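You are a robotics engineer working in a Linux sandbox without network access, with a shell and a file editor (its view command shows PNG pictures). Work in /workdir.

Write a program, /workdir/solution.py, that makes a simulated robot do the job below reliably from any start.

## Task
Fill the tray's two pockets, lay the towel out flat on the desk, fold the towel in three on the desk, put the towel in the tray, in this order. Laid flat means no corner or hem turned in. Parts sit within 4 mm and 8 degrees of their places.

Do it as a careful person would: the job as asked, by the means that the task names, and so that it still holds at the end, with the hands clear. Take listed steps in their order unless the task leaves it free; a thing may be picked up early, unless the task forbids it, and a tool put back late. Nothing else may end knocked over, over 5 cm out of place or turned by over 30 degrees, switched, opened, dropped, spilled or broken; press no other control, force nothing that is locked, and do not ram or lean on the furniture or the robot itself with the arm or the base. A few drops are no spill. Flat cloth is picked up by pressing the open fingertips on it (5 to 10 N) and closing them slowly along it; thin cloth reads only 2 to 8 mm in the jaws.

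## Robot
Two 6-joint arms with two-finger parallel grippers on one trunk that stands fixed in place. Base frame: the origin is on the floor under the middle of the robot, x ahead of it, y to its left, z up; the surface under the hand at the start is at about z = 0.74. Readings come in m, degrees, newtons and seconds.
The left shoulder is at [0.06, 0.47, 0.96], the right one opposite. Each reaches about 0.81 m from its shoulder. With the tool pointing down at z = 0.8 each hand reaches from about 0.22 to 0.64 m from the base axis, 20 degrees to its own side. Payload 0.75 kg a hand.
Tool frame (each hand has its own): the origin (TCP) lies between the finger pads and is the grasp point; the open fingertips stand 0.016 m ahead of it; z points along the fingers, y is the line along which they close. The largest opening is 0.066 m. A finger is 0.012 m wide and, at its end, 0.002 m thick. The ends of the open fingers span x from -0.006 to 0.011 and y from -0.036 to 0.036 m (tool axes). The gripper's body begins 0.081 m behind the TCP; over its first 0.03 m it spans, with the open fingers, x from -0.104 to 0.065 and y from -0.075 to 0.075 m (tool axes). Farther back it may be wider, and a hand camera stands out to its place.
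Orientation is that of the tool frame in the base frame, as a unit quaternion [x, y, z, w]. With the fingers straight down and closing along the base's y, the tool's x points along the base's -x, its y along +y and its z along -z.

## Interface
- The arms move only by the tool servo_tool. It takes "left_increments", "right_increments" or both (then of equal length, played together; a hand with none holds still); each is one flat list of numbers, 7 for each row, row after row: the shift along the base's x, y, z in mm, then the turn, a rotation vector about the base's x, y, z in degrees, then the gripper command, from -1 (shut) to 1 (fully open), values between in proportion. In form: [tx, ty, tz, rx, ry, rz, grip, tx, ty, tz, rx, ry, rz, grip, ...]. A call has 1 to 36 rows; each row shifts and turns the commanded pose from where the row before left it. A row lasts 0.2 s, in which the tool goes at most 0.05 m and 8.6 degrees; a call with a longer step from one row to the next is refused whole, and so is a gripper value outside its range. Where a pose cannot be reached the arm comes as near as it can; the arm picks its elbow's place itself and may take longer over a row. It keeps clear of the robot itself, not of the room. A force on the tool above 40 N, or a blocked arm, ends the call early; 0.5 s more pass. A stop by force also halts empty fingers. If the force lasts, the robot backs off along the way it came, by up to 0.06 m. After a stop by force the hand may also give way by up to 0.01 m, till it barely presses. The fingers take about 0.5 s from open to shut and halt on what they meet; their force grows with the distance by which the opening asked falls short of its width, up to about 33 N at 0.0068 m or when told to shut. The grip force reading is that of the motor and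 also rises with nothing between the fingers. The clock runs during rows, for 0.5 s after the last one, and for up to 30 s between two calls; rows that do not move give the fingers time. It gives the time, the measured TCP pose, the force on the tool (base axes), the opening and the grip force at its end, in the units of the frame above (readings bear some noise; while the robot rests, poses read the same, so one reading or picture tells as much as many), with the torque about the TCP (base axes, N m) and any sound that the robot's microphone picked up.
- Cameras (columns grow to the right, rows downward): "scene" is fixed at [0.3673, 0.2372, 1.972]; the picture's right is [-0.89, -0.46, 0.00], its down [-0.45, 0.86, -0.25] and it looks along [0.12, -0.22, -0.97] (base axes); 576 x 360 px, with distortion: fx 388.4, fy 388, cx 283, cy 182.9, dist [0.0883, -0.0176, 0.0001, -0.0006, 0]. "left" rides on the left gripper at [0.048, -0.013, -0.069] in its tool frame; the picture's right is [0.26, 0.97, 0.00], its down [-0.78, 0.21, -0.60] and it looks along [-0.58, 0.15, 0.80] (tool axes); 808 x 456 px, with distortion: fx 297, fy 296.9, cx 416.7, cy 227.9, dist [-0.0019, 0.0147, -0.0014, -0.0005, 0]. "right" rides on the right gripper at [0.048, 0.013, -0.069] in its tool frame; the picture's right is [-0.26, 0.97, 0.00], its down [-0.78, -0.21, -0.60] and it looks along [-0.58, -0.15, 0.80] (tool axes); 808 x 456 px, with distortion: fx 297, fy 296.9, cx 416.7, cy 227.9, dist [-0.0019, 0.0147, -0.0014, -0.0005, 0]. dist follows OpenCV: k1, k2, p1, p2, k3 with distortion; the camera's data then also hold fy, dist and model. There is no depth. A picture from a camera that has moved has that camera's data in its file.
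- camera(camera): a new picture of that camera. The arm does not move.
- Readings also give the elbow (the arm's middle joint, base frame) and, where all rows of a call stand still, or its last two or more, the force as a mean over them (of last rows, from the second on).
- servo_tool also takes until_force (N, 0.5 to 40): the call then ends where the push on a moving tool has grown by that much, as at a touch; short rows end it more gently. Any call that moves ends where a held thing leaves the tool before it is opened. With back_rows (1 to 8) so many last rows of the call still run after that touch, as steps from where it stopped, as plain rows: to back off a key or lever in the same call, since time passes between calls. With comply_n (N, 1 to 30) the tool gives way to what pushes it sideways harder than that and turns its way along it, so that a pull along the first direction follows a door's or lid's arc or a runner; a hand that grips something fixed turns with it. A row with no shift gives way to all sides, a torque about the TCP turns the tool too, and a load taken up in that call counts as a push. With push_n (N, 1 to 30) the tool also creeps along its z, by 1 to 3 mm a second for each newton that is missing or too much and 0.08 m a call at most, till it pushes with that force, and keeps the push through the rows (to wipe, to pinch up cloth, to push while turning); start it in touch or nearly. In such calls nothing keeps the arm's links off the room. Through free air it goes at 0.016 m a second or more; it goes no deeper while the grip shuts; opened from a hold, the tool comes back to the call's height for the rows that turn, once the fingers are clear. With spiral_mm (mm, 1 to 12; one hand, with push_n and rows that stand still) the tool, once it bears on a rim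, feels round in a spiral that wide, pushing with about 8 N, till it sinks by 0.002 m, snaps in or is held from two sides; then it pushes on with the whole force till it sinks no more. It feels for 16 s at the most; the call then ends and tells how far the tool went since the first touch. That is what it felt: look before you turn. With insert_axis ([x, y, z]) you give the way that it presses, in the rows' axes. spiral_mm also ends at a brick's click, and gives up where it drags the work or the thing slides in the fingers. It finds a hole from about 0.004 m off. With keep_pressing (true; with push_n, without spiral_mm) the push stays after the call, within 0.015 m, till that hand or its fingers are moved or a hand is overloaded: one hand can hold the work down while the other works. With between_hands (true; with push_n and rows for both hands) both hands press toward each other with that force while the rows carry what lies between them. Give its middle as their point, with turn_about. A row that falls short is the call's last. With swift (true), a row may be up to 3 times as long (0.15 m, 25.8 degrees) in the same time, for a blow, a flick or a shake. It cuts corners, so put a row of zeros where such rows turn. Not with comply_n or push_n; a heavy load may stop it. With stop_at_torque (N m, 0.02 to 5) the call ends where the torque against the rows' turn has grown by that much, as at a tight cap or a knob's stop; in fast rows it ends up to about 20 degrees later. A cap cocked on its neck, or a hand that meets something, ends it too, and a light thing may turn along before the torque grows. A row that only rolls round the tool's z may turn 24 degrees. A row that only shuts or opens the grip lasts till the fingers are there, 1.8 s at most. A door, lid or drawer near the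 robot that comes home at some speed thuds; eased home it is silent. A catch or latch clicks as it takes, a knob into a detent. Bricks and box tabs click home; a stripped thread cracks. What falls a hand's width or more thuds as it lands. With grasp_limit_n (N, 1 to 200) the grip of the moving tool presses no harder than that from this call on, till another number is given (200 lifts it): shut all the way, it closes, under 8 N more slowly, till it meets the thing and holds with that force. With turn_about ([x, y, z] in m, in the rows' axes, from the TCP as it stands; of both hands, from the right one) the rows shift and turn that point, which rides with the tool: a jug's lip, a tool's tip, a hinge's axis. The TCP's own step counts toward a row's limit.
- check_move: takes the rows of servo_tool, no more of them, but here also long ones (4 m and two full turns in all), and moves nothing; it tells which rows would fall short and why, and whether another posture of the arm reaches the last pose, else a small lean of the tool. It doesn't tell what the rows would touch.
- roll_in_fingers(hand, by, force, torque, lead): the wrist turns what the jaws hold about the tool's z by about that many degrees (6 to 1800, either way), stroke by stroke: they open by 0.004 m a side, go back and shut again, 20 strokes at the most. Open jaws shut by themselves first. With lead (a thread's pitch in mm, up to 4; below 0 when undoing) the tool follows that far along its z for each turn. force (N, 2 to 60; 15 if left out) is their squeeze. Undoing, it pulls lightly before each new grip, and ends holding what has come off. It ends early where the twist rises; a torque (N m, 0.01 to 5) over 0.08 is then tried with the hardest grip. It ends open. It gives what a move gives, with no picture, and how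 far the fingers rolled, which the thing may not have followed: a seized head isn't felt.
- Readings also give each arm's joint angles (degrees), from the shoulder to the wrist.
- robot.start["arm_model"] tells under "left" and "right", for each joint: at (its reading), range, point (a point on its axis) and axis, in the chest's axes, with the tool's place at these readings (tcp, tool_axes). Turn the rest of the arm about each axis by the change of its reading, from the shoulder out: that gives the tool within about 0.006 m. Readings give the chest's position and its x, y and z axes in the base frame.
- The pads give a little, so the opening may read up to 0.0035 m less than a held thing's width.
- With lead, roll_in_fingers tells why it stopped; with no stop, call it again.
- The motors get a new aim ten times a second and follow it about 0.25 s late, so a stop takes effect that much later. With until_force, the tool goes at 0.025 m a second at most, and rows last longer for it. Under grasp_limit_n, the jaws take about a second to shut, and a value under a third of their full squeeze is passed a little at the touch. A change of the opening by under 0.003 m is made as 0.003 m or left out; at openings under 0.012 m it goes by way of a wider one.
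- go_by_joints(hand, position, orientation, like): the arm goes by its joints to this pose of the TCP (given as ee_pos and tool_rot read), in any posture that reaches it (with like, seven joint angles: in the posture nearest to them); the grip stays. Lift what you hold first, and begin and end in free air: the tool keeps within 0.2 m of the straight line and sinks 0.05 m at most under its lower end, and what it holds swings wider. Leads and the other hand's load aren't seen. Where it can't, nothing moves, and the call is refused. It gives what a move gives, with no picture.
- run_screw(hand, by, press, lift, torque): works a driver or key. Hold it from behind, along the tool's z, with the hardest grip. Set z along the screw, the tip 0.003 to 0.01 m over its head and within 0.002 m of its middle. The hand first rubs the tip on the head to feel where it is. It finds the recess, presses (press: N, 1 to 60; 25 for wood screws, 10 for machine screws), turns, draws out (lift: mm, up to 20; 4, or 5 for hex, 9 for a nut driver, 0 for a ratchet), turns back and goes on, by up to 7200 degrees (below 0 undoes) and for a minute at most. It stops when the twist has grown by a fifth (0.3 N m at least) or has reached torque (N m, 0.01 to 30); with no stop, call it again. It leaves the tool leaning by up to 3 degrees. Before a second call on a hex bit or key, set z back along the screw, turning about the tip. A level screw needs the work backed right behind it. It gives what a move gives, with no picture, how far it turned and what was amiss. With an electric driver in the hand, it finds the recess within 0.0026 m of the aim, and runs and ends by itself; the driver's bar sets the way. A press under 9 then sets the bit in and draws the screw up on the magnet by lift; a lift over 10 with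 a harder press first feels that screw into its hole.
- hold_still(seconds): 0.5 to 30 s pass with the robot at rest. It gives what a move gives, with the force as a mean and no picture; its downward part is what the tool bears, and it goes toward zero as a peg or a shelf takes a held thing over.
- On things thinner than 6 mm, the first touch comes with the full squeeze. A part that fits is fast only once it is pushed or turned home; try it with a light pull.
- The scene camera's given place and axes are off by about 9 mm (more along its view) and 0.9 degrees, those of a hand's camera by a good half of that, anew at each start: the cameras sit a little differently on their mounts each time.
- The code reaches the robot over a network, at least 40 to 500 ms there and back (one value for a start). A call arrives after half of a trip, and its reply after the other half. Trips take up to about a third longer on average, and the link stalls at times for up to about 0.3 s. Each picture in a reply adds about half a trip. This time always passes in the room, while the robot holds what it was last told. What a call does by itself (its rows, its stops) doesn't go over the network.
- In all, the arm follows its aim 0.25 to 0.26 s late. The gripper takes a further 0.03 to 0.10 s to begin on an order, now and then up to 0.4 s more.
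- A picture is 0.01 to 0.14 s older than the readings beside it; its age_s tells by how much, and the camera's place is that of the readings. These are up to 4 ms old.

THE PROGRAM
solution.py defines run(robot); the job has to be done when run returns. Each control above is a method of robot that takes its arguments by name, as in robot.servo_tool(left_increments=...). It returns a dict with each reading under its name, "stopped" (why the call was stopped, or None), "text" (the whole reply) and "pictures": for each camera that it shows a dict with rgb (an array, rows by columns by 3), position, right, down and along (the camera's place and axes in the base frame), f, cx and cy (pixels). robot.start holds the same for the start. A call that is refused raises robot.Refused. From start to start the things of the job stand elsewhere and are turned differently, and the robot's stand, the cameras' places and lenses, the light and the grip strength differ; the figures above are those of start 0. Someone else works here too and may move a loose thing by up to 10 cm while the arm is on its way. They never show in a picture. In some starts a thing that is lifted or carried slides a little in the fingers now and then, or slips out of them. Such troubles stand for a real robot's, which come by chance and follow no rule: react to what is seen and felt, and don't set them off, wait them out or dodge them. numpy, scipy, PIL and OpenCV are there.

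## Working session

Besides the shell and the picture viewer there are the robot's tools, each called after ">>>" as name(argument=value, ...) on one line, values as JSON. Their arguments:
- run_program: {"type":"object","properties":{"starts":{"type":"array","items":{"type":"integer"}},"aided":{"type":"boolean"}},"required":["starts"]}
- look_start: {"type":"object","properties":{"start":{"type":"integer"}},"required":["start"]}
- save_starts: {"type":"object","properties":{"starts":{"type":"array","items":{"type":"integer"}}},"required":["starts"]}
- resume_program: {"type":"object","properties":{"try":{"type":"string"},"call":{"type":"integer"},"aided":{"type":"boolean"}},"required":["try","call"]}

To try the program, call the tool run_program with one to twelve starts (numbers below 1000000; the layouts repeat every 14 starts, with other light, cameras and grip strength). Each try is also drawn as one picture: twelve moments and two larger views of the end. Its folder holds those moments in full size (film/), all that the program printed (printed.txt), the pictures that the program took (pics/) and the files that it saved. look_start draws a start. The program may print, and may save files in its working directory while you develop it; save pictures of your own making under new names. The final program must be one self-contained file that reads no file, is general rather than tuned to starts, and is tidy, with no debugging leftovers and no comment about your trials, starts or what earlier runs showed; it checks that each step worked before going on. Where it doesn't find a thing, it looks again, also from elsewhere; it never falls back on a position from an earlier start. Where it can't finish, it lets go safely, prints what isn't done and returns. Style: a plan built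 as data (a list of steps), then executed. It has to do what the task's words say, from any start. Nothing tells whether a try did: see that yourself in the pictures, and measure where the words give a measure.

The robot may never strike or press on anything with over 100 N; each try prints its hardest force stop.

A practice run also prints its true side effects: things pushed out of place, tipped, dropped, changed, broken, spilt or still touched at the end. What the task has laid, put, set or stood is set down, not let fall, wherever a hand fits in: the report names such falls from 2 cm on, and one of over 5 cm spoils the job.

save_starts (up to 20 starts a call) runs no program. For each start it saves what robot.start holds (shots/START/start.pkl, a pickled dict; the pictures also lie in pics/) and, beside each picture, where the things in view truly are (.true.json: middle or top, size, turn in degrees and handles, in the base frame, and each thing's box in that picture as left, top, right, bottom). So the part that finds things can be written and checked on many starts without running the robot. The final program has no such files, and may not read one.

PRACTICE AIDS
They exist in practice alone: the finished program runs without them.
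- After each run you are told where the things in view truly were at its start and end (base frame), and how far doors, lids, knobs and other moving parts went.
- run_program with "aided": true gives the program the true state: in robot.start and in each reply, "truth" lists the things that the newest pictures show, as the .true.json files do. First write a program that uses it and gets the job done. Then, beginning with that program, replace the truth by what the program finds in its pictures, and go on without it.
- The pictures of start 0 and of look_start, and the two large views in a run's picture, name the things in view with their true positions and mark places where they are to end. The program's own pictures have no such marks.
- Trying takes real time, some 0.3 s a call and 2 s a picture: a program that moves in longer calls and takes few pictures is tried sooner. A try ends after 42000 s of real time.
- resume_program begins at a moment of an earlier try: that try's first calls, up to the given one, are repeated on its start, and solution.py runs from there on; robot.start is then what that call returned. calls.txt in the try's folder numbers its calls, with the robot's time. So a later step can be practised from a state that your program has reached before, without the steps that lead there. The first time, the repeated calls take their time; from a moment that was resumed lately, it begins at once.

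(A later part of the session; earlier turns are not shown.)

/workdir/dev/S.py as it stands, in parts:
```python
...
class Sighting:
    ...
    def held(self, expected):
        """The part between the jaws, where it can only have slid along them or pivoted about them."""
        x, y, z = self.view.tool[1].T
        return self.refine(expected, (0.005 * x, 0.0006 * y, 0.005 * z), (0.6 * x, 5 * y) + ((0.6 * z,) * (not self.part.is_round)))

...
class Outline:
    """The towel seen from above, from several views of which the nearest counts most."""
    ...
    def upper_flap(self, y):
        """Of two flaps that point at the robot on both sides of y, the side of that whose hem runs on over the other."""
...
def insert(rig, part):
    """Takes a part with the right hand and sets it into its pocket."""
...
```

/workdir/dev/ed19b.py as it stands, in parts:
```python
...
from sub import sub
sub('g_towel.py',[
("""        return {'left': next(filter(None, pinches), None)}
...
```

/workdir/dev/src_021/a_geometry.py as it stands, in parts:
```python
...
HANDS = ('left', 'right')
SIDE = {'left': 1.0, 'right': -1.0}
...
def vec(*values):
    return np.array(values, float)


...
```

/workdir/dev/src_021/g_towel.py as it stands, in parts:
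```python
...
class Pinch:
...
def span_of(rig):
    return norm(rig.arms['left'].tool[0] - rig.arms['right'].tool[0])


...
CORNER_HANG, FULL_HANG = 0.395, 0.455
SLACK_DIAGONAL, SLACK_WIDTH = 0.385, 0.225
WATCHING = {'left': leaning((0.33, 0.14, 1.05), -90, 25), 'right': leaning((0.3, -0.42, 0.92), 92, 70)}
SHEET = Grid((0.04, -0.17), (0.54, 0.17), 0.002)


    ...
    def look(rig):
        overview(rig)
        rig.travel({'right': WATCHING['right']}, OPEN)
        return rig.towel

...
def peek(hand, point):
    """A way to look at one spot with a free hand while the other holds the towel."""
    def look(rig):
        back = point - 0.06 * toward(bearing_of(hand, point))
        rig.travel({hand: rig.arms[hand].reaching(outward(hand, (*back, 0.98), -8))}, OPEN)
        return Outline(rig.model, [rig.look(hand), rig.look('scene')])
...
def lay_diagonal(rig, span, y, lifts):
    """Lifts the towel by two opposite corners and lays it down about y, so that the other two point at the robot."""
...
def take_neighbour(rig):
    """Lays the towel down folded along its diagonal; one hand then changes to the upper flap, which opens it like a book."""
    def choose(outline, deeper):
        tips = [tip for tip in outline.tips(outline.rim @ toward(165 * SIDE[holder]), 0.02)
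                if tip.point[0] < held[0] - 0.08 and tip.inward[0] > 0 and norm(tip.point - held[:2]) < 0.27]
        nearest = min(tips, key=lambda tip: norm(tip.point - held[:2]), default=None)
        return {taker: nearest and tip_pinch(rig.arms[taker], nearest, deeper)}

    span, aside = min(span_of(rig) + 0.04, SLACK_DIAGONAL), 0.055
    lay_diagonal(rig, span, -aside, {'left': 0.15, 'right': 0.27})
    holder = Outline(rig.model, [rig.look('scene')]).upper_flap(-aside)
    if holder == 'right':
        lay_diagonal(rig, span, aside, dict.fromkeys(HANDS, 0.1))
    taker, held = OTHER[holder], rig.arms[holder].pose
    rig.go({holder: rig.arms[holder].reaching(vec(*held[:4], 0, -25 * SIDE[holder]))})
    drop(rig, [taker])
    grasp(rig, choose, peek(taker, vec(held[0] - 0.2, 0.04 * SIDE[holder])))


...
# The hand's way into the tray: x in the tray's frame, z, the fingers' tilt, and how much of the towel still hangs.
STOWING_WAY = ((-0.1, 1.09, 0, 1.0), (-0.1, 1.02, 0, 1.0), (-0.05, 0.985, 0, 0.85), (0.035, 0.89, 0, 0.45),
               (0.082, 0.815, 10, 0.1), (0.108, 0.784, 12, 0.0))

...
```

View /workdir/dev/v.png

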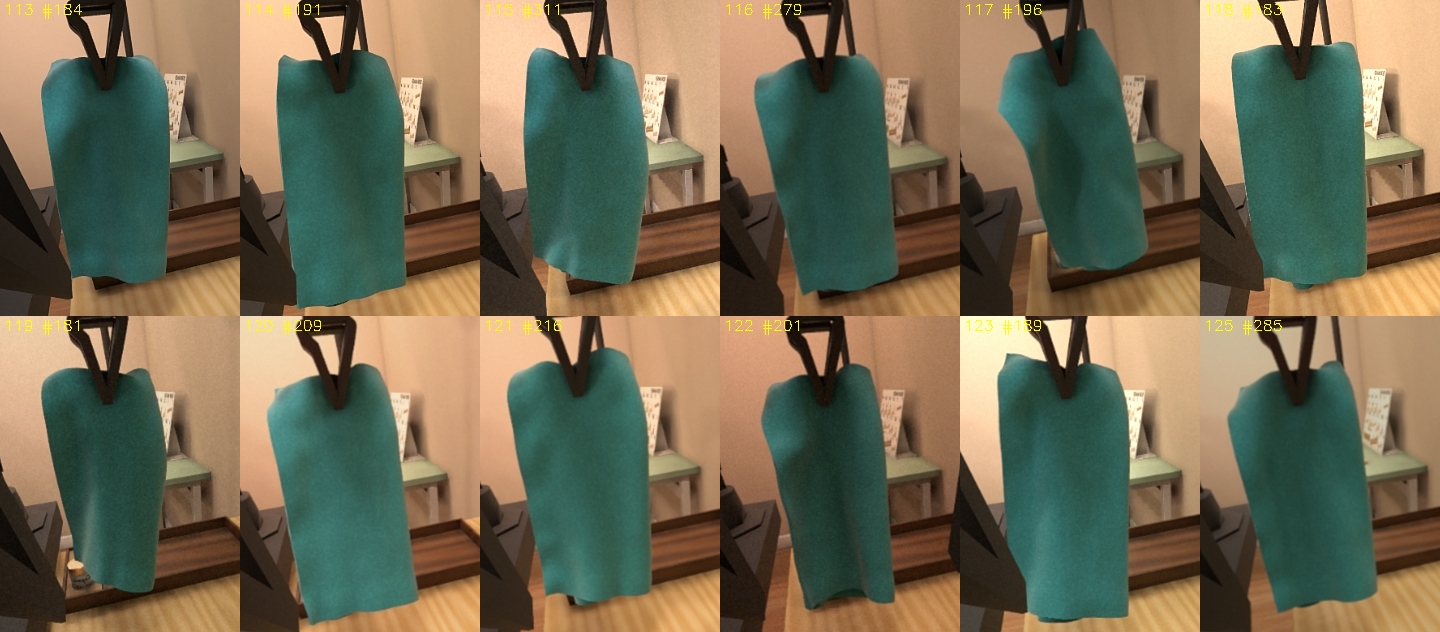

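```bash
cd /workdir && python3 - <<'E'
import sys; sys.path.insert(0,'dev'); from sub import sub
sub('g_towel.py',[
('''    span, aside = min(span_of(rig) + 0.04, SLACK_DIAGONAL), 0.055
    lay_diagonal(rig, span, -aside, {'left': 0.15, 'right': 0.27})
    holder = Outline(rig.model, [rig.look('scene')]).upper_flap(-aside)
    if holder == 'right':
        lay_diagonal(rig, span, aside, dict.fromkeys(HANDS, 0.1))
''','''    span = min(span_of(rig) + 0.04, SLACK_DIAGONAL)
    lay_diagonal(rig, span, DIAGONAL_Y['left'], {'left': 0.15, 'right': 0.27})
    holder = Outline(rig.model, [rig.look('scene')]).upper_flap(DIAGONAL_Y['left'])
    if holder == 'right':
        lay_diagonal(rig, span, DIAGONAL_Y['right'], dict.fromkeys(HANDS, 0.1))
'''),
("peek(taker, vec(held[0] - 0.2, 0.04 * SIDE[holder]))","peek(taker, held[:2] - vec(0.2, 0.1 * SIDE[holder]))"),
('''SLACK_DIAGONAL, SLACK_WIDTH = 0.385, 0.225
''','''SLACK_DIAGONAL, SLACK_WIDTH = 0.385, 0.225
# Where the towel is laid for the flap on either side to come within the opposite hand's reach.
DIAGONAL_Y = {'left': -0.055, 'right': 0.095}
'''),
('''STOWING_WAY = ((-0.1, 1.09, 0, 1.0), (-0.1, 1.02, 0, 1.0), (-0.05, 0.985, 0, 0.85), (0.035, 0.89, 0, 0.45),
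               (0.082, 0.815, 10, 0.1), (0.108, 0.784, 12, 0.0))''','''STOWING_WAY = ((-0.102, 1.09, 0, 1.0), (-0.102, 1.02, 0, 1.0), (-0.052, 0.985, 0, 0.85), (0.033, 0.89, 0, 0.45),
               (0.08, 0.815, 10, 0.1), (0.106, 0.784, 12, 0.0))'''),
])
E
cat dev/src/a_geometry.py dev/src/b_model.py
```

```text
"""Packs the gift tray: soap and jar into their pockets, then the towel, laid flat and folded in three.

Lengths are in metres and angles in degrees. A hand's pose is the six numbers
(x, y, z, yaw, lean_x, lean_y): the tool hangs straight down, is turned by yaw about the
vertical, and then leans so that its fingers point toward (lean_x, lean_y).
"""
from collections import Counter
from dataclasses import dataclass

import cv2
import numpy as np
from scipy import ndimage, optimize
from scipy.spatial.transform import Rotation

HANDS = ('left', 'right')
SIDE = {'left': 1.0, 'right': -1.0}
OTHER = {'left': 'right', 'right': 'left'}
DESK_Z, DESK_HALF = 0.74, (0.2975, 0.495)
PLATFORM_END, PLATFORM_Z = 0.17, 0.83


class Trouble(Exception):
    """A step did not come out as it should."""


# ---------------------------------------------------------------- geometry

def vec(*values):
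    return np.array(values, float)


def norm(v):
    return np.linalg.norm(v, axis=-1)


def unit(v):
    v = np.asarray(v, float)
    return v / np.maximum(norm(v), 1e-9)[..., None]


def heading(v):
    return np.degrees(np.arctan2(v[1], v[0]))


def toward(angle):
    return vec(np.cos(np.radians(angle)), np.sin(np.radians(angle)))


def across(v):
    return vec(-v[1], v[0])


def wrap(angle, period=360.0):
    return (angle + period / 2) % period - period / 2


def turn(x, y, z):
    """The matrix of a rotation vector."""
    return cv2.Rodrigues(np.radians(vec(x, y, z)))[0]


def rotvec(matrix):
    return np.degrees(cv2.Rodrigues(matrix)[0].ravel())


def quaternion_axes(q):
    return Rotation.from_quat(q).as_matrix()


STRAIGHT_DOWN = np.diag([-1.0, 1.0, -1.0])


def axes_of(pose):
    return turn(pose[5], -pose[4], 0) @ turn(0, 0, pose[3]) @ STRAIGHT_DOWN


def pose_of(hand, point, axes):
    fingers = axes[:, 2]
    lean = unit(fingers[:2]) * np.degrees(np.arctan2(norm(fingers[:2]), -fingers[2]))
    yaw = heading((turn(-lean[1], lean[0], 0) @ axes @ STRAIGHT_DOWN)[:, 0])
    bearing = bearing_of(hand, point)
    return vec(*point, bearing + wrap(yaw - bearing), *lean)


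# ---------------------------------------------------------------- arms

SHOULDER = {hand: vec(0.06, 0.47 * SIDE[hand], 0.96) for hand in HANDS}
UPPER_ARM = vec(0.0596, 0.0, 0.3)
FOREARM = 0.3
WRIST_TO_TCP = 0.1997
LONGEST_SPAN, WORKING_SPAN, EASY_SPAN = 0.603, 0.587, 0.578  # from shoulder to wrist


def bearing_of(hand, point):
    return heading(np.asarray(point)[:2] - SHOULDER[hand][:2])


def forward(hand, q):
    """The TCP and the tool's axes at six joint angles."""
    sense = -SIDE[hand]
    axes = turn(0, 0, sense * q[0]) @ turn(0, q[1], 0)
    point = SHOULDER[hand] + axes @ UPPER_ARM
    axes = axes @ turn(0, q[2], 0)
    point = point + FOREARM * axes[:, 2]
    axes = axes @ turn(0, 0, sense * q[3]) @ turn(0, q[4], 0) @ turn(0, 0, sense * q[5])
    return point + WRIST_TO_TCP * axes[:, 2], axes


def inverse(hand, point, axes):
    """The joint angles for a tool pose; beyond reach, those of the nearly straight arm."""
    wrist = point - WRIST_TO_TCP * axes[:, 2] - SHOULDER[hand]
    upper, offset = norm(UPPER_ARM), np.arctan2(UPPER_ARM[0], UPPER_ARM[2])
    span = min(norm(wrist), LONGEST_SPAN)
    bend = np.arccos(max((span ** 2 - upper ** 2 - FOREARM ** 2) / (2 * upper * FOREARM), -1))
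    rise = (np.arctan2(norm(wrist[:2]), wrist[2])
            - np.arctan2(FOREARM * np.sin(bend), upper + FOREARM * np.cos(bend)))
    rest = (turn(0, 0, heading(wrist)) @ turn(0, np.degrees(rise + bend), 0)).T @ axes
    sense = -SIDE[hand]
    return np.degrees(vec(sense * np.arctan2(wrist[1], wrist[0]), rise - offset, bend + offset,
                          sense * np.arctan2(rest[1, 2], rest[0, 2]),
                          np.arccos(np.clip(rest[2, 2], -1, 1)),
                          sense * np.arctan2(rest[2, 1], -rest[2, 0])))


# ---------------------------------------------------------------- cameras

@dataclass
class Camera:
    """A pinhole camera with OpenCV's distortion; the columns of axes are right, down and along."""
    place: np.ndarray
    axes: np.ndarray
    focal: np.ndarray
    centre: np.ndarray
    dist: np.ndarray
    size: np.ndarray

    @staticmethod
    def of(picture):
        u, _, vt = np.linalg.svd(np.array([picture[k] for k in ('right', 'down', 'along')], float).T)
        return Camera(vec(*picture['position']), u @ vt, vec(picture['f'], picture.get('fy', picture['f'])),
                      vec(picture['cx'], picture['cy']), vec(*picture.get('dist', [0] * 5)),
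                      vec(*picture['rgb'].shape[1::-1]))

    def at(self, place, axes):
        return Camera(place, axes, self.focal, self.centre, self.dist, self.size)

    def project(self, points):
        """Pixels of points; what lies behind the camera lands far outside the picture."""
        local = (points - self.place) @ self.axes
        depth = np.maximum(local[..., 2], 1e-4)
        x, y = local[..., 0] / depth, local[..., 1] / depth
        k1, k2, p1, p2, k3 = self.dist
        r2 = np.minimum(x * x + y * y, 1.2 * np.sum((self.size / self.focal / 2) ** 2))
        gain = 1 + r2 * (k1 + r2 * (k2 + r2 * k3))
        slant = 2 * np.clip(p1 * y + p2 * x, -0.1, 0.1)
        return np.stack([x * (gain + slant) + p2 * r2, y * (gain + slant) + p1 * r2], -1) * self.focal + self.centre

    def shows(self, pixels, margin=2):
        return np.all((pixels >= margin) & (pixels <= self.size - 1 - margin), axis=-1)

    def ground(self, pixels, z):
        """Where the rays of pixels meet the level z."""
        matrix = np.array([[self.focal[0], 0, self.centre[0]], [0, self.focal[1], self.centre[1]], [0, 0, 1]])
        flat = cv2.undistortPoints(np.asarray(pixels, float).reshape(-1, 1, 2), matrix, self.dist)[:, 0]
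        rays = np.c_[flat, np.ones(len(flat))] @ self.axes.T
        return self.place + rays * ((z - self.place[2]) / np.minimum(rays[:, 2], -1e-3))[:, None]


def sample(image, pixels, outside=0.0):
    """An image's values at a two-dimensional array of pixels."""
    where = np.clip(pixels, -1e4, 1e4).astype(np.float32)
    return cv2.remap(image, where[..., 0], where[..., 1], cv2.INTER_LINEAR,
                     borderMode=cv2.BORDER_CONSTANT, borderValue=outside)


class Grid:
    """A map of the desk seen from above: rows run along x and columns along y."""

    def __init__(self, low, high, cell):
        self.low, self.cell = vec(*low), cell
        self.xs, self.ys = (np.arange(a, b, cell) for a, b in zip(low, high))
        self.xy = np.stack(np.meshgrid(self.xs, self.ys, indexing='ij'), -1)

    def points(self, z):
        return np.concatenate([self.xy, np.full(self.xy.shape[:2] + (1,), z)], -1)

    def index(self, xy):
        return (np.asarray(xy)[..., :2] - self.low) / self.cell

    def value(self, image, xy):
        where = np.moveaxis(np.atleast_2d(self.index(xy)), -1, 0)
        return ndimage.map_coordinates(image.astype(np.float32), where, order=1)


# ---------------------------------------------------------------- the tray and the fingers

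# In the tray's own frame x runs from the pocket block toward the towel's bay.
TRAY_HALF = vec(0.2, 0.1)
TRAY_WALL = 0.006
RIM_Z, BLOCK_Z, POCKET_EDGE_Z, TRAY_FLOOR_Z = 0.774, 0.7665, 0.7647, 0.745
BLOCK_END = -0.128
ROUND_POCKET, ROUND_POCKET_RADIUS = vec(-0.161, 0.048), 0.022
SLOT, SLOT_HALF = vec(-0.161, -0.038), vec(0.0152, 0.036)

# A finger's outline in the tool frame, from its outer root over its tip to its inner root,
# with y counted outward from the pad.
FINGER = np.array([[16.8, 16.2, -20.0], [9.6, 0.25, 15.5], [-0.2, -0.1, 14.7], [-12.4, 3.2, -20.0]]) / 1000

ON_DESK, ON_TRAY, ON_TOOL = range(3)


def edge(frame, start, end, light, count):
    """Samples of an edge: rows of (frame, point, point a little along, point a little to the light side)."""
    start, end = vec(*start), vec(*end)
    points = start + np.linspace(0.04, 0.96, count)[:, None] * (end - start)
    return np.c_[np.full(count, frame), points, points + 1e-4 * unit(end - start), points + 1e-4 * vec(*light)]


def box_side(frame, centre, half, axis, sign, z, light, count):
    out = np.eye(2)[axis] * sign
    middle, along = centre + out * half, np.eye(2)[1 - axis] * half
    return edge(frame, (*(middle - along), z), (*(middle + along), z), (*(out * light), 0), count)


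def tray_edges(eye):
    """The tray's edges between light and dark wood, as seen from a point of its own frame."""
    edges = []
    block = vec((BLOCK_END - TRAY_HALF[0] + TRAY_WALL) / 2, 0)
    block_half = vec(BLOCK_END - block[0], TRAY_HALF[1] - TRAY_WALL)
    close = norm(eye - vec(*block, BLOCK_Z)) < 0.5
    for axis in (0, 1):
        for sign in (-1, 1):
            outside = sign * eye[axis] > TRAY_HALF[axis]
            edges.append(box_side(ON_TRAY, 0, TRAY_HALF, axis, sign, DESK_Z if outside else RIM_Z, 1, 20 + 14 * axis))
            outside = sign * (eye[axis] - block[axis]) > block_half[axis]
            if (axis, sign) == (0, 1):
                edges.append(box_side(ON_TRAY, block, block_half, axis, sign, BLOCK_Z, -1, 20))
            elif close:
                edges.append(box_side(ON_TRAY, block, block_half, axis, sign, RIM_Z if outside else BLOCK_Z,
                                      -1, 20 - 13 * axis))
            if close:
                edges.append(box_side(ON_TRAY, SLOT, SLOT_HALF, axis, sign, POCKET_EDGE_Z, 1, 10 - 5 * axis))
    for angle in range(0, 360 * int(close), 18):
        point = ROUND_POCKET + ROUND_POCKET_RADIUS * toward(angle)
        edges.append(edge(ON_TRAY, (*point, POCKET_EDGE_Z), (*(point + 1e-4 * toward(angle + 90)), POCKET_EDGE_Z),
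                          (*toward(angle), 0), 1))
    return np.concatenate(edges)


def finger_outlines(width):
    return [(FINGER + vec(0, width / 2, 0)) * vec(1, sign, 1) for sign in (-1, 1)]


def finger_edges(width):
    edges = []
    for sign, (root, outer, inner, heel) in zip((-1, 1), finger_outlines(width)):
        edges += [edge(ON_TOOL, outer, root, (1, 0, 0), 12), edge(ON_TOOL, outer, inner, (0, 0, 1), 5),
                  edge(ON_TOOL, inner, heel, (-1, -sign, 0), 12)]
    return np.concatenate(edges)


# ---------------------------------------------------------------- calibration

DESK_COLOUR = vec(200, 155, 85)


def wood_lightness(rgb):
    return np.log(np.maximum(rgb[..., 0] + rgb[..., 1] - 1.5 * rgb[..., 2], 0) + 15)


@dataclass
class View:
    """A picture, white-balanced, with the calibrated camera and tool pose that belong to it."""
    name: str
    rgb: np.ndarray
    raw: Camera
    joints: np.ndarray
    width: float
    camera: Camera = None
    tool: tuple = None
    hidden: np.ndarray = None


class Model:
    """Estimates the errors of arms and cameras and the places of desk and tray from edges in pictures.

    An arm has six joint offsets, a shift, and a turn and a shift of its camera's mount. The
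    last six numbers of the state are the small errors of one picture alone.
    """
    ARM = [0.6, 0.3, 0.3, 2.5, 2.5, 2.5] + [0.008] * 3 + [0.6] * 3 + [0.005] * 3
    SPREADS = {'left': ARM, 'right': ARM, 'scene': [0.7] * 3 + [0.007] * 3, 'desk': [0.015, 0.015, 0.002, 0.002],
               'tray': [0.01, 0.01, 2.0], 'picture': [0.12] * 3 + [0.0004] * 3}

    def __init__(self, start):
        ends = np.cumsum([len(s) for s in self.SPREADS.values()])
        self.part = {name: np.arange(end - len(s), end) for (name, s), end in zip(self.SPREADS.items(), ends)}
        self.scale = np.concatenate(list(self.SPREADS.values()))
        self.state = np.zeros(len(self.scale))
        self.cov = np.diag(self.scale ** 2)
        self.gain = {}
        self.random = np.random.default_rng(0)
        self.mount = {}
        for hand in HANDS:
            camera, axes = Camera.of(start['pictures'][hand]), quaternion_axes(start[hand + '_tool_rot'])
            self.mount[hand] = (axes.T @ (camera.place - start[hand + '_ee_pos']), axes.T @ camera.axes)

    @property
    def desk(self):
        """The near right and the far left corner of the desk's top."""
        middle, half = self.state[self.part['desk']].reshape(2, 2)
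        return np.array([middle - half, middle + half])

    @property
    def tray(self):
        """The x, y and yaw of the tray's middle."""
        return self.state[self.part['tray']]

    def from_tray(self, xy):
        return self.tray[:2] + np.asarray(xy) @ turn(0, 0, self.tray[2])[:2, :2].T

    def to_tray(self, xy):
        return (np.asarray(xy)[..., :2] - self.tray[:2]) @ turn(0, 0, self.tray[2])[:2, :2]

    def on_desk(self, xy, margin=0.0):
        xy = np.asarray(xy)[..., :2]
        return np.all((xy > self.desk[0] + margin) & (xy < self.desk[1] - margin), axis=-1)

    def over_tray(self, xy, margin=0.0):
        return np.all(np.abs(self.to_tray(xy)) < TRAY_HALF + margin, axis=-1)

    def assume(self, name, values):
        """Takes a fresh rough estimate of one part and forgets what was known of it."""
        index = self.part[name]
        self.state[index] = values
        self.cov[index, :] = self.cov[:, index] = 0
        self.cov[index, index] = self.scale[index] ** 2

    def tool(self, hand, joints, state=None):
        """Where the tool truly is when the joints read so."""
        errors = (self.state if state is None else state)[self.part[hand]]
        point, axes = forward(hand, joints + errors[:6])
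        return point + errors[6:9], axes

    def joints(self, hand, pose):
        """What the joints read when the tool truly has this pose."""
        errors = self.state[self.part[hand]]
        return inverse(hand, pose[:3] - errors[6:9], axes_of(pose)) - errors[:6]

    def wrist_span(self, hand, pose):
        """How far the arm has to stretch from shoulder to wrist for a pose."""
        shoulder = SHOULDER[hand] + self.state[self.part[hand]][6:9]
        return norm(pose[:3] - WRIST_TO_TCP * axes_of(pose)[:, 2] - shoulder)

    def view(self, name, picture, joints=None, width=0.0):
        rgb = picture['rgb'].astype(np.float32)
        view = View(name, rgb, Camera.of(picture), joints, width)
        self.locate(view, self.state)
        if name not in self.gain:
            colours, seen = from_above(view, Grid((0.3, -0.45), (0.7, 0.45), 0.01), DESK_Z)
            colours = colours[seen]
            warm = colours[colours[:, 0] > np.median(colours[:, 0])]
            self.gain[name] = (DESK_COLOUR / np.median(warm, axis=0)).astype(np.float32)
        rgb *= self.gain[name]
        return view

    def poses(self, view, state):
        if view.name not in HANDS:
            errors = state[self.part['scene']]
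            return view.raw.at(view.raw.place + errors[3:], view.raw.axes @ turn(*errors[:3])), None
        errors, own = state[self.part[view.name]], state[self.part['picture']]
        point, axes = self.tool(view.name, view.joints, state)
        point, axes = point + own[3:], axes @ turn(*own[:3])
        place, mount = self.mount[view.name]
        return view.raw.at(point + axes @ (place + errors[12:]), axes @ mount @ turn(*errors[9:12])), (point, axes)

    def locate(self, view, state):
        view.camera, view.tool = self.poses(view, state)
        view.hidden = np.zeros(view.rgb.shape[:2], np.uint8)
        if view.tool is not None:
            for outline in finger_outlines(view.width):
                root, outer, inner, heel = view.camera.project(view.tool[0] + outline @ view.tool[1].T)
                shape = [outer + 2000 * unit(root - outer), outer, inner, inner + 2000 * unit(heel - inner)]
                cv2.fillPoly(view.hidden, [np.round(shape).astype(np.int32)], 1)
            view.hidden = cv2.dilate(view.hidden, np.ones((7, 7), np.uint8))

    def pixels(self, view, edges, state, columns=slice(1, 4)):
        camera, tool = self.poses(view, state)
        points = edges[:, columns].copy()
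        desk, tray = state[self.part['desk']], state[self.part['tray']]
        on = edges[:, 0] == ON_DESK
        points[on, :2] = desk[:2] + (2 * points[on, :2] - 1) * desk[2:]
        on = edges[:, 0] == ON_TRAY
        points[on] = points[on] @ turn(0, 0, tray[2]).T + vec(*tray[:2], 0)
        if tool is not None:
            on = edges[:, 0] == ON_TOOL
            points[on] = points[on] @ tool[1].T + tool[0]
        return camera.project(points)

    def room_edges(self, eye):
        """The edges of the tray and those of the desk that neither tray nor platform hides."""
        edges = [tray_edges(vec(*self.to_tray(eye), eye[2]))]
        low, span = self.desk[0], self.desk[1] - self.desk[0]
        for axis in (0, 1):
            for sign in (-1, 1):
                bound = self.desk[int(sign > 0), axis]
                if sign * (eye[axis] - bound) < 0 and (axis == 1 or bound > PLATFORM_END + 0.02):
                    side = box_side(ON_DESK, 0.5, 0.5, axis, sign, DESK_Z, -1, 56 - 20 * axis)
                    points = np.c_[low + side[:, 1:3] * span, side[:, 3]]
                    sight = points + (eye - points) * (RIM_Z - DESK_Z) / (eye[2] - DESK_Z)
                    edges.append(side[~self.over_tray(sight, 0.006)])
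        return np.concatenate(edges)

    def fit_fingers(self, view):
        return self.fit(view, finger_edges(view.width), view.rgb[..., 0] + 15, lambda: 0 * view.hidden)

    def fit_room(self, view, covered=0):
        self.locate(view, self.state)
        return self.fit(view, self.room_edges(view.camera.place), np.exp(wood_lightness(view.rgb)),
                        lambda: view.hidden | covered)

    def fit(self, view, edges, image, blocked):
        """Matches known edges in a picture and refines the whole state; False if they do not fit."""
        edges = edges[view.camera.shows(self.pixels(view, edges, self.state), 4)]
        if len(edges) < 20:
            return False
        image = cv2.GaussianBlur(image, (0, 0), 0.7)
        free = np.concatenate([self.part[name] for name in (view.name, 'desk', 'tray', 'picture')])
        state, information = self.state.copy(), np.linalg.inv(self.cov)
        for radius in (None, 6.0, 3.0, 2.0) if view.name in HANDS else (3.0, 2.0, 2.0):
            pixels = self.pixels(view, edges, state)
            normal = unit(self.pixels(view, edges, state, slice(4, 7)) - pixels)[:, ::-1] * vec(-1, 1)
            normal *= np.sign(np.sum((self.pixels(view, edges, state, slice(7, 10)) - pixels) * normal, 1))[:, None]
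            slope = np.zeros((len(edges), len(state)))
            for k in free:
                step = np.eye(len(state))[k] * self.scale[k] * 1e-3
                slope[:, k] = np.sum((self.pixels(view, edges, state + step) - pixels) * normal, 1) / step[k]
            offsets = np.arange(-(radius or 70) - 2, (radius or 70) + 2.1, 0.5)
            contrast = step_response(image, pixels, normal, offsets, blocked())
            if radius is None:
                state += self.search(contrast, offsets, slope)
            else:
                found, shifts = strongest(contrast[:, 4:-4], offsets[4:-4])
                change = np.zeros(len(state))
                for _ in range(5):
                    misses = shifts - slope @ change
                    weights = 0.7 * found / (1 + (misses / (0.35 * radius)) ** 2)
                    updated = information + slope.T @ (slope * weights[:, None])
                    change = np.linalg.solve(updated, slope.T @ (weights * shifts) - information @ (state - self.state))
                state += change
            self.locate(view, state)
        usable = view.camera.shows(pixels) & (sample(blocked(), pixels[None])[0] == 0)
        matches = np.sum(usable & found & (np.abs(misses) < 1))
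        if matches < max(15, 0.55 * usable.sum()):
            self.locate(view, self.state)
            return False
        self.state, self.cov = state, np.linalg.inv(updated)
        self.assume('picture', 0.0)
        return True

    def search(self, contrast, offsets, slope):
        """The change of state, within what is still uncertain, that brings most samples onto edges."""
        root = np.linalg.cholesky(self.cov)
        directions = np.linalg.svd(slope @ root, full_matrices=False)[2][:12]
        effect = slope @ root @ directions.T
        mean, cov, rows = np.zeros(len(directions)), np.eye(len(directions)), np.arange(len(slope))
        for blur in (8, 8, 6, 5, 4, 3, 2, 1.5):
            merit = np.clip(ndimage.gaussian_filter1d(contrast, 2 * blur, axis=1) * 5 * blur, 0, 0.4)
            draws = mean + self.random.standard_normal((1200, len(mean))) @ np.linalg.cholesky(cov).T
            columns = np.clip(np.round(2 * (draws @ effect.T - offsets[0])).astype(int), 0, len(offsets) - 1)
            best = draws[np.argsort(0.15 * np.sum(draws ** 2, 1) - merit[rows, columns].sum(1))[:60]]
            mean, cov = best.mean(0), 1.5 * np.cov(best.T) + 1e-6 * np.eye(len(mean))
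        return root @ directions.T @ mean


def step_response(image, pixels, normal, offsets, blocked=None):
    """How fast an image brightens along each normal, as a share of its lighter side per half pixel."""
    line = pixels[:, None] + offsets[:, None] * normal[:, None]
    along = (normal[:, ::-1] * vec(-1, 1))[:, None]
    profile = np.mean([sample(image, line + k * along, np.nan) for k in (-2, 0, 2)], 0)
    level = ndimage.maximum_filter1d(np.nan_to_num(profile, nan=1.0), 25, axis=1)
    response = np.nan_to_num(np.gradient(profile, axis=1)) / level
    if blocked is not None:
        response[sample(blocked, line) > 0] = 0
    return response


def strongest(response, offsets, least=0.015):
    """For each row, whether it has a clear peak, and the peak's offset."""
    rows, peak = np.arange(len(response)), response.argmax(1)
    inner = np.clip(peak, 1, len(offsets) - 2)
    before, top, after = (response[rows, inner + k] for k in (-1, 0, 1))
    fraction = np.clip(0.5 * (before - after) / np.minimum(before - 2 * top + after, -1e-9), -0.5, 0.5)
    return (peak == inner) & (top > least) & (before > 0) & (after > 0), offsets[inner] + fraction * (offsets[1] - offsets[0])


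ROOM = Grid((0.1, -0.66), (0.96, 0.66), 0.004)


def from_above(view, grid, z):
    """A picture laid onto a level, and where it truly shows that level."""
    pixels = view.camera.project(grid.points(z))
    return sample(view.rgb, pixels), view.camera.shows(pixels) & (sample(view.hidden, pixels) == 0)


def largest_patch(mask):
    labels, count = ndimage.label(mask)
    return labels == 1 + np.argmax(np.bincount(labels.ravel(), minlength=2)[1:]) if count else mask


def rough_tray(view):
    """The x, y and yaw at which the tray's pattern of dark and light wood fits best, or None."""
    rgb, seen = from_above(view, ROOM, BLOCK_Z)
    seen &= rgb[..., 2] < rgb[..., 0] + 15
    light = seen * np.clip((wood_lightness(rgb) - wood_lightness(DESK_COLOUR) + 0.3) / 0.25, -1, 1)
    patch = Grid((-0.26, -0.26), (0.261, 0.261), ROOM.cell)
    best = (0.0, None)
    for yaw in range(-180, 180, 3):
        own = patch.xy @ turn(0, 0, yaw)[:2, :2]
        whole, inside, around = (np.all(np.abs(own) < TRAY_HALF + k, -1) for k in (0, -TRAY_WALL, 0.025))
        pockets = (norm(own - ROUND_POCKET) < ROUND_POCKET_RADIUS) | np.all(np.abs(own - SLOT) < SLOT_HALF, -1)
        block = inside & (own[..., 0] < BLOCK_END)
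        areas = ((whole & ~block, -0.35), (pockets, -0.15), (block & ~pockets, 0.2), (around & ~whole, 0.3))
        pattern = sum(weight * area / area.sum() for area, weight in areas)
        score = cv2.filter2D(light.astype(np.float32), -1, pattern, borderType=cv2.BORDER_CONSTANT)
        if score.max() > best[0]:
            best = (score.max(), vec(*ROOM.xy.reshape(-1, 2)[score.argmax()], yaw))
    return best[1] if best[0] > 0.36 else None


def rough_desk(view, ignored):
    """The middle and half size of the desk, placed so that the light wood ends most clearly along its sides."""
    rgb, seen = from_above(view, ROOM, DESK_Z)
    usable = ndimage.binary_erosion(seen, iterations=4) & ~ignored
    middles = []
    for axis, values in enumerate((ROOM.xs, ROOM.ys)):
        rise = ndimage.gaussian_filter(wood_lightness(rgb), 1.5, order=(1 - axis, axis))
        band = usable & (np.abs(ROOM.xy[..., 1 - axis] - (0.0, 0.5)[axis]) < (0.4, 0.22)[axis])
        profile = np.sum(np.clip(rise, -0.06, 0.06) * band, 1 - axis) / (band.sum(1 - axis) + 10)
        first, last = (np.interp(values + sign * DESK_HALF[axis], values, profile, 0, 0) for sign in (-1, 1))
        middles.append(values[np.argmax((axis == 1) * first - last)])
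    return vec(*middles, *DESK_HALF)
```

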